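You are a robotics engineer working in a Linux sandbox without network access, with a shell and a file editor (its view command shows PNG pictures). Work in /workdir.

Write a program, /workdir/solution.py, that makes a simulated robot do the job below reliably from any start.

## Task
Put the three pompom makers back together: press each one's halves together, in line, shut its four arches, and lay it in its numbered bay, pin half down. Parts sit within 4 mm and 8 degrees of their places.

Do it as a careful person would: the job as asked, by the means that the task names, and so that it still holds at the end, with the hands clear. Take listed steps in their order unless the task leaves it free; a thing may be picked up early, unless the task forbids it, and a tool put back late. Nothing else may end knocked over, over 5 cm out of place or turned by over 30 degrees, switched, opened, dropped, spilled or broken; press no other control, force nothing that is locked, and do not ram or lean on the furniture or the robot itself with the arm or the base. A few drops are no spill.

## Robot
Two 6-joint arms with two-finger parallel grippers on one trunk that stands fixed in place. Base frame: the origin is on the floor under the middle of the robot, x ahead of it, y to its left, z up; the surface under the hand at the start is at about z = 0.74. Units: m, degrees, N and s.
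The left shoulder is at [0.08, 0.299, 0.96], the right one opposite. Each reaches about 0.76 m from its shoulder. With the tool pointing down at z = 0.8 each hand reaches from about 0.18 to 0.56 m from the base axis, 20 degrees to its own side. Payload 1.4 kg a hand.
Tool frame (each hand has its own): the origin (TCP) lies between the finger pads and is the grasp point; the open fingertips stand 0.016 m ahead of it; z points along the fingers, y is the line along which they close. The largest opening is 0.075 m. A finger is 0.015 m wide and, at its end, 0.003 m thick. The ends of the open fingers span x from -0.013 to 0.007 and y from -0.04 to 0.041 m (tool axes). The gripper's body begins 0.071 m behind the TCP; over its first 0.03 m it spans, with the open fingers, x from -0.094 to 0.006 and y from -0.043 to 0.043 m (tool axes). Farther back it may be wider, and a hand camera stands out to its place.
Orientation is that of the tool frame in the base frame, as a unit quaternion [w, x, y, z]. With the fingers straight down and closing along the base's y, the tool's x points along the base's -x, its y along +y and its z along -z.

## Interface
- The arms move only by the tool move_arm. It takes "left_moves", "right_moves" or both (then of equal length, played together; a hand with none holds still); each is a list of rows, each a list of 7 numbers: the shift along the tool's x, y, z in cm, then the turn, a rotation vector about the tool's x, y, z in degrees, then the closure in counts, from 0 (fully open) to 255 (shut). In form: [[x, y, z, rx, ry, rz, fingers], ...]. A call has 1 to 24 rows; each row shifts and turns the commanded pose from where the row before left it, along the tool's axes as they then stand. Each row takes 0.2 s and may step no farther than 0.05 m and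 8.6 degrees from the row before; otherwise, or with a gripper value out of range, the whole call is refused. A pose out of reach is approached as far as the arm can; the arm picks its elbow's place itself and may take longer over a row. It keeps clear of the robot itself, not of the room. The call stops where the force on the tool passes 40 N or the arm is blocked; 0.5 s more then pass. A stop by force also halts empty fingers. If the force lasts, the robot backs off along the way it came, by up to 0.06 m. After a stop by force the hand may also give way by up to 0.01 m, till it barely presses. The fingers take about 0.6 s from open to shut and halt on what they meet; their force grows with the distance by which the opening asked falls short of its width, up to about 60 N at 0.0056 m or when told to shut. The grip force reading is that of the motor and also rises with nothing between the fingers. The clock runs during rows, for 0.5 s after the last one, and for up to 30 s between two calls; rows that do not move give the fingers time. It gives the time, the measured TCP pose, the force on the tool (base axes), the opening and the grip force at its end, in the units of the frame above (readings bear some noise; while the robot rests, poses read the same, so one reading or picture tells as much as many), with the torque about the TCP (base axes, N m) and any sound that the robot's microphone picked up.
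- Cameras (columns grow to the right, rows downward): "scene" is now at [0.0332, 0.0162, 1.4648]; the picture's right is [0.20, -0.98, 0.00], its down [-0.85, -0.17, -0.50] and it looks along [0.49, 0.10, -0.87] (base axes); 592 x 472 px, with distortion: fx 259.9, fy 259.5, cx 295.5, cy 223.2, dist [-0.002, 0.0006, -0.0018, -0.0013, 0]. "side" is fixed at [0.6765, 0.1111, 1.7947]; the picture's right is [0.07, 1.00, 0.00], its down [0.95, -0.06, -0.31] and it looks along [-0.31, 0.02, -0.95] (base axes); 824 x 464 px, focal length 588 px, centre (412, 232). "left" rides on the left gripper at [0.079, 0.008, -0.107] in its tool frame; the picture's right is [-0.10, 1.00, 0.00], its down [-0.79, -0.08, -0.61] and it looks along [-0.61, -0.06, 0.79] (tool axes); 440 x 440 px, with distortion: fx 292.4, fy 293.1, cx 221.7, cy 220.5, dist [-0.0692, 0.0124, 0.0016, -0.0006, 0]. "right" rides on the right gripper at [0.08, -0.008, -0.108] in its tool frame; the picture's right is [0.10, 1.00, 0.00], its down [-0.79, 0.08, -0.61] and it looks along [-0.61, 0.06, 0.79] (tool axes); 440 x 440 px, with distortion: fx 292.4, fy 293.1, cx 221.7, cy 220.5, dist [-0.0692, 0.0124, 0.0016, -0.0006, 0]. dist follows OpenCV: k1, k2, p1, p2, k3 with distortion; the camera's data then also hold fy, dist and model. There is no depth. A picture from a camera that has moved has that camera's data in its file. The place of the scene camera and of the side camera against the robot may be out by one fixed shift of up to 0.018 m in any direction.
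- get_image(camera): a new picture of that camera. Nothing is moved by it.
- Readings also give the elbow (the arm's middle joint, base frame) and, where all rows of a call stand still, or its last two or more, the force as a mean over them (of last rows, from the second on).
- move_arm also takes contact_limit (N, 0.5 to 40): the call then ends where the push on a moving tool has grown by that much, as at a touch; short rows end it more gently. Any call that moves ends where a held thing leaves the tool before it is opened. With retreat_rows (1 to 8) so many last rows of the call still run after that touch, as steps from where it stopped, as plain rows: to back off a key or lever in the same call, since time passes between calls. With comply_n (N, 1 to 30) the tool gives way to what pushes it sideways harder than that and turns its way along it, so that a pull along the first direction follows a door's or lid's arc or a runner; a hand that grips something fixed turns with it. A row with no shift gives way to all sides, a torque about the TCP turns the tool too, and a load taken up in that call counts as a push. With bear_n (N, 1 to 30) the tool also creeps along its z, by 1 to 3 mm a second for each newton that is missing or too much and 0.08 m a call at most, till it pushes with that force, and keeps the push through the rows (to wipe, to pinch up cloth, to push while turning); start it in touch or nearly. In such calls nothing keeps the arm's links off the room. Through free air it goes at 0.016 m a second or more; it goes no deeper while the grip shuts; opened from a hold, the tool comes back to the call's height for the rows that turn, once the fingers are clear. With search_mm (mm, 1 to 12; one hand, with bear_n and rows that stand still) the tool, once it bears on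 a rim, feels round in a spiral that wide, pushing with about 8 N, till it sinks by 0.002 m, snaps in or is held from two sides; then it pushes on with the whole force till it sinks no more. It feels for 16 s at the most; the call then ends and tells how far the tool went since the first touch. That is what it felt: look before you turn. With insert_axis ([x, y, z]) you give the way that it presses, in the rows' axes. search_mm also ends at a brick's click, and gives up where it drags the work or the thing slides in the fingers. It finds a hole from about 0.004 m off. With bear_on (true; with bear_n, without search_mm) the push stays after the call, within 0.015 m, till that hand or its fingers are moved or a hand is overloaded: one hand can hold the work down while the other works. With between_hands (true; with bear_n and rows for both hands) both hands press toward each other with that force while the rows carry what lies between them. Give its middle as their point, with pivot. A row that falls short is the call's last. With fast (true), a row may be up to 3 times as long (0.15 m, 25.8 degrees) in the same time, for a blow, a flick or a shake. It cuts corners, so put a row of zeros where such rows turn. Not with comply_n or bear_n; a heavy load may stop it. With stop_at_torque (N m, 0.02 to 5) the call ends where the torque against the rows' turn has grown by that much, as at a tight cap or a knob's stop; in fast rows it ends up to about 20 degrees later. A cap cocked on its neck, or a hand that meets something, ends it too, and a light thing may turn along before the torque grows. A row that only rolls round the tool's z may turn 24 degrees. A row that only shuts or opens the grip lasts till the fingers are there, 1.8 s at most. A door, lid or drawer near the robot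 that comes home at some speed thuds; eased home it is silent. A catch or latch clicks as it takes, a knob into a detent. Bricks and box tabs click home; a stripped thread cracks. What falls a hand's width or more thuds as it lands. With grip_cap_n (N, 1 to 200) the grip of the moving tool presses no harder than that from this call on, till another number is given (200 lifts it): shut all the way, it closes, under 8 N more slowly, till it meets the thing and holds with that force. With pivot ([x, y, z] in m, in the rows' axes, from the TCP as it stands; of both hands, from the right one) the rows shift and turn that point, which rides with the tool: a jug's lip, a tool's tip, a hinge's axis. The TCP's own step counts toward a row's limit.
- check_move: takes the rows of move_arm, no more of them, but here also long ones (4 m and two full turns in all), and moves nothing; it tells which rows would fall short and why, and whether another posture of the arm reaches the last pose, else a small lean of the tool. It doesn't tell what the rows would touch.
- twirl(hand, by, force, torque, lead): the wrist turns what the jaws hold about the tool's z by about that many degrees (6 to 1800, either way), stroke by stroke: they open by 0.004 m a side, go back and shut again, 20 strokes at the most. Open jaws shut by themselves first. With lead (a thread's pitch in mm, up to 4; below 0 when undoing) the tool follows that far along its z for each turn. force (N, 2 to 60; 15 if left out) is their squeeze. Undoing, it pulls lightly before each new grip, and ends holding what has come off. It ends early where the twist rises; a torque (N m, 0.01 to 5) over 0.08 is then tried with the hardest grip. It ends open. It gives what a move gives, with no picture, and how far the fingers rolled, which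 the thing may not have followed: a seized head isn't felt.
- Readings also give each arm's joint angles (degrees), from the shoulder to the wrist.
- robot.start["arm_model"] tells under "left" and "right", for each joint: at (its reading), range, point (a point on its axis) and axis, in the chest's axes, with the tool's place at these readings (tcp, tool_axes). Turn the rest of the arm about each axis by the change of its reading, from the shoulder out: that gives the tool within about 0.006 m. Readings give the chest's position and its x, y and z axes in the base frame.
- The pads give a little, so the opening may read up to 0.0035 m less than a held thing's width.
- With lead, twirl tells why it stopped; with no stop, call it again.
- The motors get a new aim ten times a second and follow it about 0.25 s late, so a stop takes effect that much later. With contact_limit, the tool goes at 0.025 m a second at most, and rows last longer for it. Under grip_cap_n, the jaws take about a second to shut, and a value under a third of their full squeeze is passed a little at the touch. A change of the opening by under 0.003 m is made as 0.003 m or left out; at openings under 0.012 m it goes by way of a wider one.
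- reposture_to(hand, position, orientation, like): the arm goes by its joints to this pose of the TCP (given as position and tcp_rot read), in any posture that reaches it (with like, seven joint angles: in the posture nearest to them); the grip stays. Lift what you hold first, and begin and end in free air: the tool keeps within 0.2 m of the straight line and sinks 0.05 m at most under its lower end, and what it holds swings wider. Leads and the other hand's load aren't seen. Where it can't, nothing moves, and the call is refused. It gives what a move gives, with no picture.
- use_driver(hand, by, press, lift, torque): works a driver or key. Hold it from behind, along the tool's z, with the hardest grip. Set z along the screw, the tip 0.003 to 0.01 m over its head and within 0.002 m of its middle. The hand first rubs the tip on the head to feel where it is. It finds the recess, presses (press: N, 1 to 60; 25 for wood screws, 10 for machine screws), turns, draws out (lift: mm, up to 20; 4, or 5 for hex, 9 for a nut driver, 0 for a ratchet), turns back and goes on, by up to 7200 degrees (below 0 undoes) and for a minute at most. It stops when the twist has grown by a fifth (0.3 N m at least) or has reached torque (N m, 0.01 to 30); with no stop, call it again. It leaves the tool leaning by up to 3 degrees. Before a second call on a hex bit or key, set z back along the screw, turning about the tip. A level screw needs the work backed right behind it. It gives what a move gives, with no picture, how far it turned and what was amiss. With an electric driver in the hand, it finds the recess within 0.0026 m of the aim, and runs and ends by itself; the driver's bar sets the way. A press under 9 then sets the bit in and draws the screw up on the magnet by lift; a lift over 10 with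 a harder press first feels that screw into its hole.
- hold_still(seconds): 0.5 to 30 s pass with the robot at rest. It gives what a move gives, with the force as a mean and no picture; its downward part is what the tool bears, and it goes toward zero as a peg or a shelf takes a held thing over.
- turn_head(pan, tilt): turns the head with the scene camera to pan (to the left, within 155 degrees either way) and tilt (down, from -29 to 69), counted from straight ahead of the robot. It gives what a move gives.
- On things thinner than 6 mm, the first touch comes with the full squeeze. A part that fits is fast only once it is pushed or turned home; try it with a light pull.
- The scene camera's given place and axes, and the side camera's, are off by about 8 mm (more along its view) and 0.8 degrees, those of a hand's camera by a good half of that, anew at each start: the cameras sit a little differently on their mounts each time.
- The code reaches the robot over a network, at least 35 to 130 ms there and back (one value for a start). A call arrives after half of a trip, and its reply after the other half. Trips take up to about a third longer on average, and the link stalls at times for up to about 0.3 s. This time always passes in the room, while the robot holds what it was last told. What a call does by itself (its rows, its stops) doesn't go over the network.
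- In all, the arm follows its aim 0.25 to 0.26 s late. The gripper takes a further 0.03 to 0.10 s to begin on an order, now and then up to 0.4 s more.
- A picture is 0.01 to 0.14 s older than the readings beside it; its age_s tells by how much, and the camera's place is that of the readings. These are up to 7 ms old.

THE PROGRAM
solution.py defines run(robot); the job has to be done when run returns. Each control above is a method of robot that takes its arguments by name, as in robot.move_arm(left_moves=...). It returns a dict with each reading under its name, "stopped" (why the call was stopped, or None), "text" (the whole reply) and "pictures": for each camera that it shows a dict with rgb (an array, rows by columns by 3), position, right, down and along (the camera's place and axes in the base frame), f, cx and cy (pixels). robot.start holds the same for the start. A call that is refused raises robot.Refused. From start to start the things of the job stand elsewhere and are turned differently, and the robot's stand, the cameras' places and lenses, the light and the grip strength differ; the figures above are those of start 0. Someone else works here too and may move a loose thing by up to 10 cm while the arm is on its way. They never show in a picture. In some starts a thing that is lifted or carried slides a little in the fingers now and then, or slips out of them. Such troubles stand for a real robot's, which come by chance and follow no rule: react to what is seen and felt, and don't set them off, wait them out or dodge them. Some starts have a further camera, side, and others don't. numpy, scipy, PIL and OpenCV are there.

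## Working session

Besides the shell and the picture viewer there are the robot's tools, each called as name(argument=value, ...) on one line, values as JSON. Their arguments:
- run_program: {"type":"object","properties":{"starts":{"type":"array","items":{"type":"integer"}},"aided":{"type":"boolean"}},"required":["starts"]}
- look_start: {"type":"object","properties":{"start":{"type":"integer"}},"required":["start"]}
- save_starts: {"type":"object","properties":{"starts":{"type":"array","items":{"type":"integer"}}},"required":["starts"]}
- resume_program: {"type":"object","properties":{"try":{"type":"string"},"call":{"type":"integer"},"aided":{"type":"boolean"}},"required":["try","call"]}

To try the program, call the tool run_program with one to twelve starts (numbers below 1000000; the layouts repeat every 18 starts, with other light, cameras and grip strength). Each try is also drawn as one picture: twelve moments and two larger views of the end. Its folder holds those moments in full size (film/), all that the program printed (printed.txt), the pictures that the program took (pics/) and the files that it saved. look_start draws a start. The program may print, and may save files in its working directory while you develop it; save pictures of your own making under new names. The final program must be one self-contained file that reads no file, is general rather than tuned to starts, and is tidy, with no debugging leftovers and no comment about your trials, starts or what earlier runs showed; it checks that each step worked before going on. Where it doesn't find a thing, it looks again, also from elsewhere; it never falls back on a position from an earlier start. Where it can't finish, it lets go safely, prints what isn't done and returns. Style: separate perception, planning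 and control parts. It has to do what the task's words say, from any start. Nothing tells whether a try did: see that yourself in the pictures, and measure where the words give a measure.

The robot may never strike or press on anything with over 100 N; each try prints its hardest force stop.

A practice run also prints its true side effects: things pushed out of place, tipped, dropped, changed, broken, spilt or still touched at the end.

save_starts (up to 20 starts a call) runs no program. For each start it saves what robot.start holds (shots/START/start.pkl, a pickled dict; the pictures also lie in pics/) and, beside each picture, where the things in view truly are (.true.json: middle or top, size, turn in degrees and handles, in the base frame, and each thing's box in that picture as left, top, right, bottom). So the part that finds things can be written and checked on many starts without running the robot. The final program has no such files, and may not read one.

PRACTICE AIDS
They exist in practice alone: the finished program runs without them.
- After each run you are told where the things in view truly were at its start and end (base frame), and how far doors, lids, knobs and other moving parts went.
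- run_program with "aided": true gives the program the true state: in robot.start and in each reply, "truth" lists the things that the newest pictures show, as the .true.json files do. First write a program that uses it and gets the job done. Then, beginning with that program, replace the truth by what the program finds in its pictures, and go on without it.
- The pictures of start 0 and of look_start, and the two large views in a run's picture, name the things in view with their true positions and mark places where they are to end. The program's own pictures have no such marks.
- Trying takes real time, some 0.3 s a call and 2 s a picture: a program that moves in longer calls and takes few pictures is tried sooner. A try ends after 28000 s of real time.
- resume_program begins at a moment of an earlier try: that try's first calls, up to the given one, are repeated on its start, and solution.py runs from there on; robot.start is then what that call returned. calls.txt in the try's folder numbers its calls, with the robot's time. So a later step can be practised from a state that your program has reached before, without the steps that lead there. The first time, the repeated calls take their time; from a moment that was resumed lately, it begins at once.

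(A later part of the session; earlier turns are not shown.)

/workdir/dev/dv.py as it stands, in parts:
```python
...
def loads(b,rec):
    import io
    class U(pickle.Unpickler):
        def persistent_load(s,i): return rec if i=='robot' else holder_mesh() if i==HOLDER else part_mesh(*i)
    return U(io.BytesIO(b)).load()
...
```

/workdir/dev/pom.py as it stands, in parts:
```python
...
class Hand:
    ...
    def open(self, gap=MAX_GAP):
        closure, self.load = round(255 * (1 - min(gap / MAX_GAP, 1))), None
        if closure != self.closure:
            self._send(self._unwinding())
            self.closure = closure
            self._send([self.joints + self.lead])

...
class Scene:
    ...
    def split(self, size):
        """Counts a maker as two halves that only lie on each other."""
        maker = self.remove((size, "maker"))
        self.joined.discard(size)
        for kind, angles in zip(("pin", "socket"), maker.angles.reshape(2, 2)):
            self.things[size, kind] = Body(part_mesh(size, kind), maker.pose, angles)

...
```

```bash
cd /workdir; cat > dev/e10.py <<'EOF'
import glob,re,sys,numpy as np,json
np.set_printoptions(precision=1,suppress=True,linewidth=170)
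R={'left':[],'right':[]}
for d in sorted(sum((glob.glob('/workdir/runs/'+p) for p in sys.argv[1:]),[])):
    try: t=open(d+'/calls_full.txt').read(); log=open(d+'/log.txt').read()
    except OSError: continue
    C={int(c[1:].split()[0]):c for c in re.split(r'\n(?=#\d+ )',t)}
    for m in re.finditer(r'#(\d+) \S+  bear (.) 10 ',log):
        n=int(m[1]); side='left' if m[2]=='r' else 'right'
        def g(k,key):
            x=re.search(side+'_'+key+r': (.*)',C.get(k,'')); return np.array(json.loads(x[1])) if x else np.full(3,np.nan)
        z=[g(n+i,'position')[2]*1e3 for i in range(1,5)]; f=[g(n+i,'contact_force') for i in range(1,5)]
        R[side].append((d[-3:],n,z[1]-z[0]+40,z[2]-z[0]+40,z[3]-z[0]+40,f[1][2],f[2][2],np.linalg.norm(f[3][:2]),f[3][2]))
for side,v in R.items():
    a=np.array([x[2:] for x in v]); print(side,len(v),'dz start, dz20, dz end, fz start, fz20, fxy end, fz end'); print(np.nanpercentile(a,(0,10,50,90,100),axis=0))
    for x in v:
        if x[2]>5 or min(x[3],x[4])<-6 or x[5]>6: print('  ',x[0],x[1],np.array(x[2:]))
EOF
python dev/e10.py '025*' '026*' '027*'
```

```text
left 60 dz start, dz20, dz end, fz start, fz20, fxy end, fz end
[[ -0.8 -12.2  -9.    1.3  -2.8   1.6  -3. ]
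 [  1.4  -7.8  -5.2   3.3  -0.4   2.4  -2.1]
 [  6.   -4.3  -3.1   5.7   1.3   3.8  -1.1]
 [  9.1   1.4   0.8   7.3   2.2   6.6   1.1]
 [ 10.3   5.3  67.7   8.7   4.   13.    4.1]]
   105 99 [ 9.1 -2.1 -3.6  4.9 -0.3  5.4 -1. ]
   105 326 [ 6.6  0.9 -1.2  2.9  0.5  2.6 -1.1]
   105 483 [ 6.7  3.7  0.9  3.3  1.7  9.4 -2. ]
   110 135 [ 4.9 -5.6 -5.   6.4 -2.1  2.6 -0.4]
   110 384 [ 8.9  5.3 -3.6  7.   3.4  3.5  2.9]
   110 523 [ 9.1 -4.5 -3.9  7.6 -0.2  5.5 -1.1]
   112 132 [ 7.4 -4.5 -0.8  7.4  1.9  3.2 -1.3]
   112 298 [ 3.9 -3.1 -3.1  6.5  2.8  4.6 -1.5]
   112 472 [ 5.4 -3.  -4.   6.2  1.7  4.3 -1.5]
   113 90 [ 9.  -7.5 -5.2  6.3  1.2  4.5 -1.7]
   113 313 [ 10.3 -10.5  -9.    5.7   3.1   5.7   4.1]
   113 456 [  8.4 -12.2  -2.1   4.2   4.    4.9   1.9]
   116 125 [ 9.6  1.5  0.8  3.7  0.8 13.  -1.9]
   116 269 [ 5.8 -8.2 -1.8  4.9  1.6  2.6 -0.2]
   116 431 [ 4.6 -5.3 -4.9  7.6  1.3  4.8 -1.9]
   120 119 [ 6.7 -3.4 -2.5  5.7  1.4  5.6 -2.4]
   120 290 [ 7.3  1.4  0.5  2.7  0.6  6.1 -2.4]
   120 458 [ 5.2  1.2  0.2  4.   0.5  6.1 -0.8]
   109 88 [ 3.8 -6.4 -5.9  5.7 -0.6  2.7  0. ]
   114 109 [ 4.9 -9.6 -5.5  4.4  1.4  3.1 -0.2]
   114 285 [ 5.1 -5.4 -2.5  5.5  1.5  2.7 -1.6]
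   114 446 [ 7.5 -6.1 -5.5  6.   2.2  5.4  0.1]
   115 114 [ 6.4  0.4 -1.4  4.4  1.5  6.4 -1.1]
   117 89 [ 6.8 -2.7  0.7  4.5  1.4  1.8  1.5]
   118 132 [ 1.4 -8.2 -5.8  5.9  2.4  3.7 -1.9]
   121 100 [ 7.  -1.4 -3.9  7.2 -0.7  3.1 -1.7]
   121 328 [ 7.9 -1.7 -3.2  4.8  1.3  6.3 -2.6]
   121 498 [ 1.1 -7.5 -3.2  5.6  1.5  3.3 -0.2]
   124 91 [ 7.5 -6.5 -3.6  6.3 -2.1  5.5 -3. ]
   124 265 [ 6.8 -4.8 -4.9  6.4 -1.9  8.8 -2.9]
   124 410 [ 2.9 -4.6 -3.8  7.2 -2.8  3.9 -1.4]
   125 104 [ 6.6 -4.4  0.6  5.6  0.8  2.4  1. ]
   126 132 [ 4.6 -7.7 -6.2  6.   1.9  3.2  0. ]
   126 380 [ 5.5 -4.1 -3.7  6.5  1.3  4.9 -2. ]
   126 567 [ 8.1 -4.5 -3.7  7.3 -0.3  6.7 -2.1]
   129 87 [ 7.9 -1.6 -0.5  5.9  0.9  3.3  0.1]
   137 113 [ 6.  -9.1 -4.7  7.3  2.2  2.7  1.8]
   109 294 [ 3.  -6.9 -3.   4.1  1.8  2.9 -1.2]
   109 462 [ 9.1 -5.1 -4.7  8.7  2.8  3.5 -0.1]
   115 107 [ 4.8 -2.1 -1.7  6.5  1.1  2.1  0. ]
   115 462 [ 7.3 -5.4 67.7  7.9 -0.4  1.6 -2.2]
   117 91 [ 7.4 -1.6  2.1  5.2  1.3  2.7  0.9]
   117 254 [ 6.  -4.5 -2.6  4.8  0.6  2.4  1.1]
   117 420 [ 9.3 -4.3 -3.7  6.5  2.   5.1 -1. ]
   118 92 [ 8.9  1.5 -0.3  4.2  0.2  2.8 -0.9]
   118 254 [ 4.9 -4.9 -4.2  7.2  1.2  3.6 -2. ]
   118 399 [10.3 -3.9 -3.9  6.9  1.8  5.3 -0.5]
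   125 107 [ 5.8 -6.3 -0.6  6.4  2.2  1.6  1.2]
   125 267 [ 6.5 -4.2  1.7  4.4  1.7  2.1  0.1]
   125 414 [ 5.6 -2.6 -2.4  3.4  1.3  4.3 -1.7]
   140 576 [ 5.7 -0.8 -0.1  5.   1.1  3.8 -1. ]
right 73 dz start, dz20, dz end, fz start, fz20, fxy end, fz end
[[ -5.9 -10.1  -5.9  -0.2  -2.    6.4   0.9]
 [ -3.6  -6.6  -3.6   0.6   0.    7.2   2.1]
 [ -0.6  -2.8  -0.6   1.5   1.4   8.9   4.6]
 [  1.7   1.4   2.1   2.6   2.5  11.1   6.2]
 [  3.9   2.5   3.8   2.7   4.   13.    9. ]]
   105 110 [-3.9 -6.5 -5.4  0.6  0.9  7.1  1.1]
   105 337 [ -5.9 -10.1  -4.9   2.7   0.8   7.1   1.6]
   116 280 [ 0.1 -6.7 -1.8  2.3 -0.9  6.4  2.5]
   121 510 [-0.5 -8.5 -5.9  0.8  1.3  7.8  2.1]
   125 114 [-1.4 -6.8 -0.4  2.4 -0.2  7.8  2. ]
   117 264 [-1.  -6.6 -2.2  1.9  0.1  6.4  2.3]
   125 117 [ 0.6 -6.4 -0.6  0.5  0.   8.7  3.1]
   125 135 [-2.  -6.9 -0.7  1.1 -0.3 11.   1.8]
   125 279 [-1.8 -9.5 -5.   2.7  0.2  6.7  0.9]
   140 822 [ 0.2 -6.7 -1.3  1.1  2.3  8.3  2.3]
```

```bash
cd /workdir/runs/027_start140; python - <<'EOF'
import cv2,numpy as np
fs=['o160.jpg','o212.jpg','o214.jpg']
ims=[cv2.imread(f)[250:700,200:650] for f in fs]
ims=[cv2.resize(i,(600,600),interpolation=cv2.INTER_CUBIC) for i in ims]
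cv2.imwrite('/workdir/tmp/m.jpg',np.hstack(ims))
EOF
grep -h " load . m38" ../02[67]*/log.txt | grep -E "gap 3[78]" | sed -E 's/.*s\) //; s/ ; .* gap/ gap/' | cut -c1-100
```

```text
0.73[-1.5 -0.9 -0.8 | 1.2 -0.0 -1.3] gap 37.8 err [ 9.72 -1.03  1.63] -1 tt0
0.67[-2.3 -1.2 -0.3 | 0.1 1.2 -1.8] gap 38.0 err [6.28 0.21 1.13] -1 tt0
0.74[1.2 -0.8 -0.8 | 0.3 0.3 -0.3] gap 38.2 err [ 3.53 -2.36  0.42] -0 tt1
0.72[0.7 0.4 -0.9 | 0.8 0.1 -0.4] gap 38.2 err [1.57 0.15 1.52] 1 tt1
0.70[2.7 -1.3 -0.7 | 0.6 0.4 -0.1] gap 37.8 err [ 0.49 -1.66  1.47] -1 tt0
0.74[0.9 -0.8 -0.9 | 0.8 -0.1 -0.5] gap 37.7 err [7.11 0.38 1.05] -0 tt0
0.73[1.0 -1.4 0.6 | 1.1 -0.4 -0.5] gap 38.1 err [ 5.94 -0.7   0.95] -1 tt1
0.51[1.0 1.0 0.8 | -0.9 3.7 0.0] gap 38.2 err [ 3.29 -3.2   1.43] -1 tt0
0.75[1.4 -0.7 0.2 | 1.1 -0.9 -0.2] gap 38.1 err [ 0.72 -3.81  0.64] 0 tt1
0.74[1.9 -1.6 -1.4 | 0.3 0.1 -0.1] gap 37.6 err [-1.96  0.06  1.19] 1 tt0
0.61[1.7 -0.9 -1.1 | -0.4 1.8 -3.3] gap 37.7 err [-8.31  6.77  2.64] 2 tt0
0.63[0.4 -1.4 -1.7 | -0.7 2.1 -2.8] gap 38.0 err [-6.09  6.84  0.92] -0 tt1
0.70[3.0 -1.5 -1.7 | 0.7 -0.3 -1.7] gap 38.0 err [-7.32  6.77  1.13] 1 tt0
```

View /workdir/tmp/m.jpg

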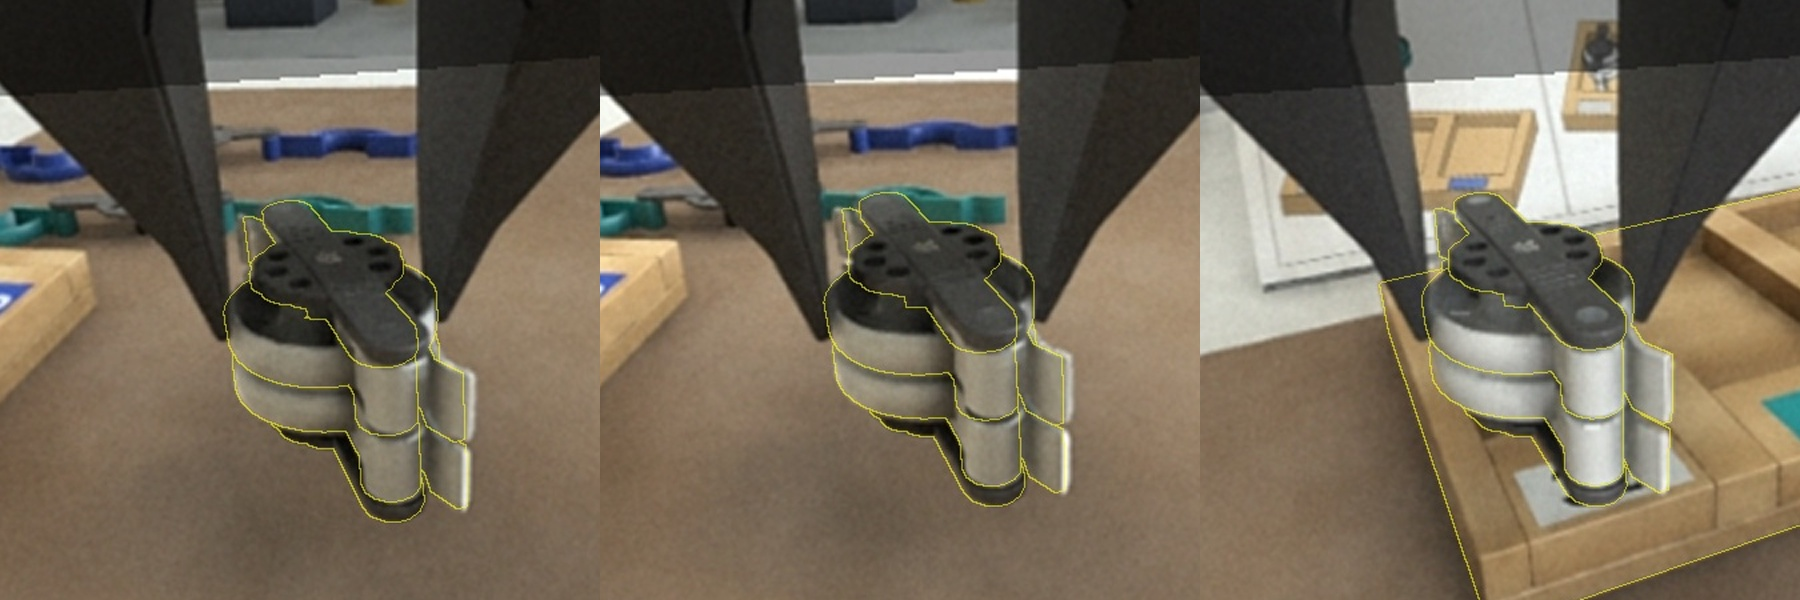

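```bash
cd /workdir; ls; ls src dev; wc -l src/*.py; cat solution.py
```

```text
dev
pics
runs
shots
solution.py
src
start0
tmp
tools_view.py
dev:
__pycache__
b1.py
b1r.py
base.py
build.py
calib.py
calib2.py
cam.py
case.py
cl.py
dry.py
dv.py
e1.py
e10.py
e2.py
e3.py
e4.py
e5.py
e6.py
e7.py
e8.py
e9.py
ed.py
fing.py
fing2.py
full.py
hold.py
kin.py
lg.sh
mont.py
plot.py
pom.py
records.pkl
refine.py
reinit.py
shape.py
sm.sh
t1.py
t2.py
t2.sh
t5.py
tr.py
vis.py
x1.py
x10.py
x2.py
x3.py
x4.py
x5.py
x6.py
x7.py
x8.py
x9.py
x_jit.py

src:
0_head.py
1_shapes.py
2_fit.py
3_find.py
4_calib.py
5_control.py
6_plan.py
7_scene.py
8_job.py
   126 src/0_head.py
   248 src/1_shapes.py
   295 src/2_fit.py
   244 src/3_find.py
   187 src/4_calib.py
   201 src/5_control.py
   337 src/6_plan.py
   194 src/7_scene.py
   358 src/8_job.py
  2190 total
import sys; sys.path.insert(0,'/workdir/dev')
from full import run
```

```bash
cd /workdir; cat src/0_head.py src/1_shapes.py
```

```text
"""Reassembles three pompom makers and lays each in its numbered bay.

Parts of this file: geometry, shapes, perception, calibration, control, planning, job.
Lengths are in metres and angles in radians, unless a name or a comment says otherwise.
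Poses are 4 x 4 matrices in the base frame.
"""
from dataclasses import dataclass, replace
from functools import lru_cache
from itertools import product

import cv2
import numpy as np
from scipy import sparse
from scipy.spatial import cKDTree
from scipy.spatial.transform import Rotation

MM = 1e-3
DEG = np.pi / 180
SIZES = (38, 48, 58)
BOARD_TOP = 0.749
TIP = 0.016                     # fingertips ahead of the TCP
MAX_GAP = 0.075


class Setback(Exception):
    """A step did not work; the job looks again and tries anew."""


# =============================================================================================
# Geometry
# =============================================================================================

def rotation(vector):
    return cv2.Rodrigues(np.asarray(vector, float))[0]


def rotation_vector(matrix):
    return Rotation.from_matrix(matrix[..., :3, :3]).as_rotvec()


def pose(position=(0, 0, 0), axes=np.eye(3)):
    result = np.eye(4)
    result[:3, :3], result[:3, 3] = axes, position
    return result


def shift(x=0.0, y=0.0, z=0.0):
    return pose((x, y, z))


def turn(x=0.0, y=0.0, z=0.0):
    return pose(axes=rotation((x, y, z)))


def level(x, y, z, yaw):
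    return shift(x, y, z) @ turn(z=yaw)


def inverse(a):
    return pose(-a[:3, :3].T @ a[:3, 3], a[:3, :3].T)


def apply(a, points):
    return np.asarray(points, float) @ a[:3, :3].T + a[:3, 3]


def apply_all(poses, points):
    return points @ poses[..., :3, :3].swapaxes(-1, -2) + poses[..., None, :3, 3]


def raised(a, height):
    return shift(z=height) @ a


def difference(a, b):
    """Shift and rotation vector, in base axes, that take pose a to pose b."""
    turned = rotation_vector(b[..., :3, :3] @ a[..., :3, :3].swapaxes(-1, -2))
    return np.concatenate([b[..., :3, 3] - a[..., :3, 3], turned], -1)


def displaced(a, change):
    return pose(a[:3, 3] + change[:3], rotation(change[3:6]) @ a[:3, :3])


def distance(a, b):
    return np.linalg.norm(a[:3, 3] - b[:3, 3])


def yaw_of(a):
    return np.arctan2(a[..., 1, 0], a[..., 0, 0])


def heading_of(tools):
    """The direction in which a tool's camera looks, seen from above."""
    return np.arctan2(-tools[..., 1, 0], -tools[..., 0, 0])


def tilt_of(a):
    return np.arccos(np.clip(a[2, 2], -1, 1))


def levelled(a):
    return level(*a[:3, 3], yaw_of(a))


def settled(a):
    """The pose without a tilt that is too slight to be real."""
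    return levelled(a) if tilt_of(a) < 3 * DEG else a


def wrap(angle, period=2 * np.pi):
    return (angle + period / 2) % period - period / 2


def polar(radius, angle):
    return np.stack([radius * np.cos(angle), radius * np.sin(angle)], -1)


def ramp(values, start, end):
    return np.clip((values - start) / (end - start), 0, 1).astype(np.float32)


def tool_down(yaw=0.0, pitch=0.0, roll=0.0):
    """Fingers down, closing along y; pitch leans the hand back, roll leans it to the right."""
    return turn(z=yaw) @ turn(y=-pitch) @ turn(x=roll) @ turn(y=np.pi)


# =============================================================================================
# Shapes (drawn in millimetres)
# =============================================================================================

HUB, ARCH, STEEL, PRINT, WOOD, FINGER, DIGITS = range(7)
LABEL = {38: 7, 48: 8, 58: 9}
HOLDER = (0, "holder")          # things are named (size, kind)
HALF_HEIGHT = 16 * MM           # a half's origin lies in the plane where the halves meet
REST = {"pin": HALF_HEIGHT, "socket": 0.0, "maker": HALF_HEIGHT, "holder": 0.0}      # origin over the underside
WIDE_OPEN = 169 * DEG
BOARD_HALF, HOLDER_HALF = np.array([180, 440]) * MM, np.array([69, 107]) * MM
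BAY_FLOOR, HOLDER_TOP = 7 * MM, 20.4 * MM
BAY_PLACE = {38: (9 * MM, 74 * MM), 48: (9 * MM, 10 * MM), 58: (9 * MM, -64 * MM)}


@dataclass(frozen=True)
class Mesh:
    """Triangles with a material and a link each; link k > 0 turns about hinges[k - 1]."""
    faces: np.ndarray
    material: np.ndarray
    link: np.ndarray
    hinges: np.ndarray


def build_mesh(pieces, hinges=()):
    counts = [len(faces) for faces, _, _ in pieces]
    return Mesh(np.concatenate([p[0] for p in pieces]) * MM, np.repeat([p[1] for p in pieces], counts),
                np.repeat([p[2] for p in pieces], counts), np.reshape(hinges, (-1, 3)) * MM)


def loft(rings, endless=False):
    """Outward-facing triangles between successive closed rings."""
    rings = np.asarray(rings, float)
    k, n, _ = rings.shape
    i, j = np.meshgrid(np.arange(k if endless else k - 1), np.arange(n), indexing="ij")
    a, b, c, d = i * n + j, i * n + (j + 1) % n, (i + 1) % k * n + (j + 1) % n, (i + 1) % k * n + j
    corners = np.concatenate([np.stack([a, b, c], -1), np.stack([a, c, d], -1)])
    faces = [rings.reshape(-1, 3)[corners.reshape(-1, 3)]]
    for ring in () if endless else (rings[0], rings[-1][::-1]):
        faces.append(np.stack([np.roll(ring, -1, 0), ring, np.broadcast_to(ring.mean(0), ring.shape)], 1))
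    faces = np.concatenate(faces)
    return faces if np.linalg.det(faces).sum() > 0 else faces[:, ::-1]


def at_height(outline, z):
    return np.c_[outline, np.full(len(outline), z)]


def lathe(profile, x=0.0, sides=14):
    around = np.arange(sides) * 2 * np.pi / sides
    return loft([at_height(polar(radius, around) + (x, 0), z) for radius, z in profile])


def wall(xs, inner, outer, bottom, top):
    return loft([[(x, a, bottom), (x, b, bottom), (x, b, top), (x, a, top)]
                 for x, a, b in np.broadcast(xs, inner, outer)])


def block(low, high, cells):
    faces = []
    for k, (side, order) in product(range(3), ((high, 1), (low, -1))):
        i, j = (k + 1) % 3, (k + 2) % 3
        grid = np.full((cells[i] + 1, cells[j] + 1, 3), float(side[k]))
        grid[..., i] = np.linspace(low[i], high[i], cells[i] + 1)[:, None]
        grid[..., j] = np.linspace(low[j], high[j], cells[j] + 1)
        a, b, c, d = grid[:-1, :-1], grid[1:, :-1], grid[1:, 1:], grid[:-1, 1:]
        both = np.concatenate([np.stack([a, b, c], 2), np.stack([a, c, d], 2)])
        faces.append(both.reshape(-1, 3, 3)[:, ::order])
    return np.concatenate(faces)


def hinge_reach(size):
    """From the middle of a maker to a hinge."""
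    return (size / 2 + 10) * MM


def disc_width(size):
    return 0.746 * size * MM


def hub_faces(size):
    """One end of the bar and one side of the pierced disc."""
    h = hinge_reach(size) / MM
    width = np.r_[np.linspace(0.133 * size, 5.25, 9), 4.7, 3.15, 0.8]
    faces = [wall(np.r_[np.linspace(0, h, 9), h + 2.4, h + 4.2, h + 5.25], -width, width, 0, 3)]
    for first, middle, last in ((10, 50, 70), (70, 90, 110), (110, 130, 170)):
        around = np.linspace(first, last, 13) * DEG
        rim = polar(size * (0.373 - 0.0175 * (1 - np.abs(np.cos(6 * around))) ** 1.5), around)
        rim = np.r_[rim, rim[-1:] * 0.75, rim[-1:] * 0.5, [[0, 0]], rim[:1] * 0.5, rim[:1] * 0.75]
        centre = polar(0.258 * size, middle * DEG)
        hole = centre + 0.056 * size * (rim - centre) / np.linalg.norm(rim - centre, axis=1)[:, None]
        rings = [at_height(rim, 0.4), at_height(rim, 2.55), at_height(hole, 2.55), at_height(hole, 0.4)]
        faces.append(loft(rings, endless=True))
    return np.concatenate(faces)


def arch_faces(size):
    """A shut arch: the trough, the arm to the hinge at +x, the barrel and the catch."""
    h, outer, inner = hinge_reach(size) / MM, size / 2 + 0.58, 0.198 * size
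    across = polar(1, np.linspace(0, np.pi, 11)).round(9)
    across = np.sign(across) * np.abs(across) ** 0.35
    profile = np.r_[across * ((outer - inner) / 2, 7.55), across[::-1] * ((outer - inner) / 2 - 2.1, 6.55)]
    profile += (outer + inner) / 2, 8.3
    trough = loft([np.c_[polar(profile[:, 0], a) + (0, 0.52), profile[:, 1]] for a in np.linspace(0, np.pi, 17)])
    catch_x = np.r_[np.linspace(inner, h - 6.3, 5), h + np.array([-3.5, 0.5, 4.8, 9.9])]
    catch_y = np.r_[[0.62] * 5, 4.9, 5.5, 4.65, 6.8]
    catch = wall(catch_x, catch_y, catch_y + np.r_[[2.3] * 5, [1.7] * 4], 3.8, 15.35)
    arm = wall(np.linspace(-h, -inner, 6), 0.62, 2.92, 3.8, 15.35)
    return np.concatenate([trough, catch, arm, lathe([(4.95, 3.8), (4.95, 15.35)], -h)]) * (-1, -1, 1)


def half_pieces(size, socket, first_link=1):
    h = hinge_reach(size) / MM
    pieces = [(lathe([(6.4, 2.9), (5, 5.5), (3.65, 16)]), HUB, 0), (lathe([(3.5, -0.05), (3.5, 0.1)], sides=8), PRINT, 0)]
    if not socket:
        pieces.append((lathe([(1.35, 16), (1.35, 24.3), (0.7, 25.3)], sides=8), STEEL, 0))
    for link, sign in enumerate((1, -1), first_link):
        pieces += [(hub_faces(size) * (sign, sign, 1), HUB, 0), (arch_faces(size) * (sign, sign, 1), ARCH, link),
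                   (lathe([(2, -0.2), (2, 16.05)], sign * h, 10), STEEL, 0)]
    if socket:
        return [(((0, 0, 16) + faces * (1, 1, -1))[:, ::-1], material, link) for faces, material, link in pieces]
    return [(faces - (0, 0, 16), material, link) for faces, material, link in pieces]


@lru_cache(None)
def part_mesh(size, kind):
    """A "pin" half, a "socket" half or a whole "maker". An arch's angle is 0 when shut."""
    h = hinge_reach(size) / MM
    hinges = [(h, 0, 0), (-h, 0, 0)]
    if kind == "maker":
        return build_mesh(half_pieces(size, False) + half_pieces(size, True, 3), hinges * 2)
    return build_mesh(half_pieces(size, kind == "socket"), hinges)


@lru_cache(None)
def holder_mesh():
    top, floor, pieces, edge = HOLDER_TOP / MM, BAY_FLOOR / MM, [], 107
    for size in SIZES:
        x, y = np.divide(BAY_PLACE[size], MM)
        near, far, right, left = x - size / 2 - 23.1, x + size / 2 + 23.1, y - size / 2 - 2.3, y + size / 2 + 2.3
        pieces += [(block((-69, left, 0), (69, edge, top), (8, 1, 2)), WOOD, 0),
                   (block((-69, right, 0), (near, left, top), (2, 3, 2)), WOOD, 0),
                   (block((far, right, 0), (69, left, top), (1, 3, 2)), WOOD, 0),
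                   (block((near, right, 0), (far, left, floor), (8, 5, 1)), HUB, 0),
                   (block((-65.6, y - 18.1, top), (-47.2, y + 18.1, top + 0.1), (4, 6, 1)), LABEL[size], 0),
                   (block((-62.9, y - 10, top), (-49.9, y + 10, top + 0.2), (1, 1, 1)), DIGITS, 0)]
        edge = right
    return build_mesh(pieces + [(block((-69, -107, 0), (69, edge, top), (8, 1, 2)), WOOD, 0)])


def title(name):
    return "holder" if name == HOLDER else f"{name[0]} mm {name[1]}" + " half" * (name[1] != "maker")


def on_board(board, points, margin=0.0):
    return (np.abs(apply(inverse(board), points)[..., :2]) < BOARD_HALF - margin).all(-1)


def bay_pose(holder, size):
    """Where a maker lies in its bay."""
    return levelled(holder) @ shift(*BAY_PLACE[size], BAY_FLOOR + HALF_HEIGHT)


def finger_mesh(gap):
    """The two wedge-shaped fingers in the tool frame."""
    z = np.r_[16, 15, 13, 10, np.linspace(5, -50, 12)]
    rounding = np.r_[4.45, 2.2, 0.7, [0] * 13]
    front = np.interp(z, (-50, 16), (10.6, 8.2)) - rounding
    back = np.interp(z, (-50, 16), (-51.6, -5.25)) + rounding
    thick = np.interp(z, (-50, -20, 0, 13, 16), (19, 7.4, 3.35, 2.05, 0.4))
    one = loft([[(a, 0, h), ((2 * a + b) / 3, 0, h), ((a + 2 * b) / 3, 0, h), (b, 0, h), (b, t, h), (a, t, h), (a, t / 2, h)]
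                for a, b, t, h in zip(front, back, thick, z)]) + (0, gap / MM / 2, 0)
    return build_mesh([(one, FINGER, 0), ((one * (1, -1, 1))[:, ::-1], FINGER, 0)])


def box_corners(xs, ys, zs):
    return np.array(list(product(xs, ys, zs)), float) * MM


class Body:
    """A mesh at a pose, with the angles of its arches."""

    def __init__(self, mesh, place, angles=()):
        self.mesh, self.pose, self.angles = mesh, place.copy(), np.array(angles, float)

    def at(self, place):
        return Body(self.mesh, place, self.angles)

    def facing(self, yaw):
        """The same part, described so that its x axis points to the side of this direction."""
        if abs(wrap(yaw_of(self.pose) - yaw)) <= np.pi / 2:
            return self
        return Body(self.mesh, self.pose @ turn(z=np.pi), self.angles.reshape(-1, 2)[:, ::-1].ravel())

    def faces(self):
        faces = self.mesh.faces.copy()
        for link, (angle, hinge) in enumerate(zip(self.angles, self.mesh.hinges), 1):
            own = self.mesh.link == link
            faces[own] = (faces[own] - hinge) @ rotation((0, 0, angle)).T + hinge
        return apply(self.pose, faces)

    def motion(self, points, links):
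        """How points on these links move with shift, rotation and arch angles."""
        rates = np.zeros((len(points), 6 + len(self.angles), 3))
        rates[:, :3] = np.eye(3)
        rates[:, 3:6] = np.cross(np.eye(3), (points - self.pose[:3, 3])[:, None])
        for link, hinge in enumerate(apply(self.pose, self.mesh.hinges), 1):
            rates[links == link, 5 + link] = np.cross(self.pose[:3, 2], points[links == link] - hinge)
        return rates

    def change_from(self, other):
        return np.r_[difference(other.pose, self.pose), self.angles - other.angles]

    def changed(self, change):
        return Body(self.mesh, displaced(self.pose, change), self.angles + change[6:])


def joined(size, pin, socket):
    """The maker that these halves form, where the socket half is."""
    return Body(part_mesh(size, "maker"), socket.pose, np.r_[pin.facing(yaw_of(socket.pose)).angles, socket.angles])


def overlap(a, b):
    """Whether the middle of one body lies within the outline of the other."""
    return any(np.linalg.norm(one.faces()[:, 0, :2] - other.pose[:2, 3], axis=1).min() < 8 * MM for one, other in ((a, b), (b, a)))


def company(things, name):
    """The things that this one lies on or under."""
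    def together(a, b):
        if a == HOLDER:
            return (np.abs(apply(inverse(things[a].pose), things[b].pose[:3, 3])[:2]) < HOLDER_HALF + 0.01).all()
        return together(b, a) if b == HOLDER else distance(things[a].pose, things[b].pose) < 0.04

    return [other for other in things if other != name and together(name, other)]


def laden_holder(things, without=None):
    """The holder and the parts in it as one rigid body."""
    holder = things[HOLDER]
    faces, material = [holder_mesh().faces], [holder_mesh().material]
    for name in set(company(things, HOLDER)) - {without}:
        faces.append(apply(inverse(holder.pose), things[name].faces()))
        material.append(np.where(things[name].mesh.material == ARCH, LABEL[name[0]], things[name].mesh.material))
    material = np.concatenate(material)
    return Body(Mesh(np.concatenate(faces), material, 0 * material, np.zeros((0, 3))), holder.pose)
```

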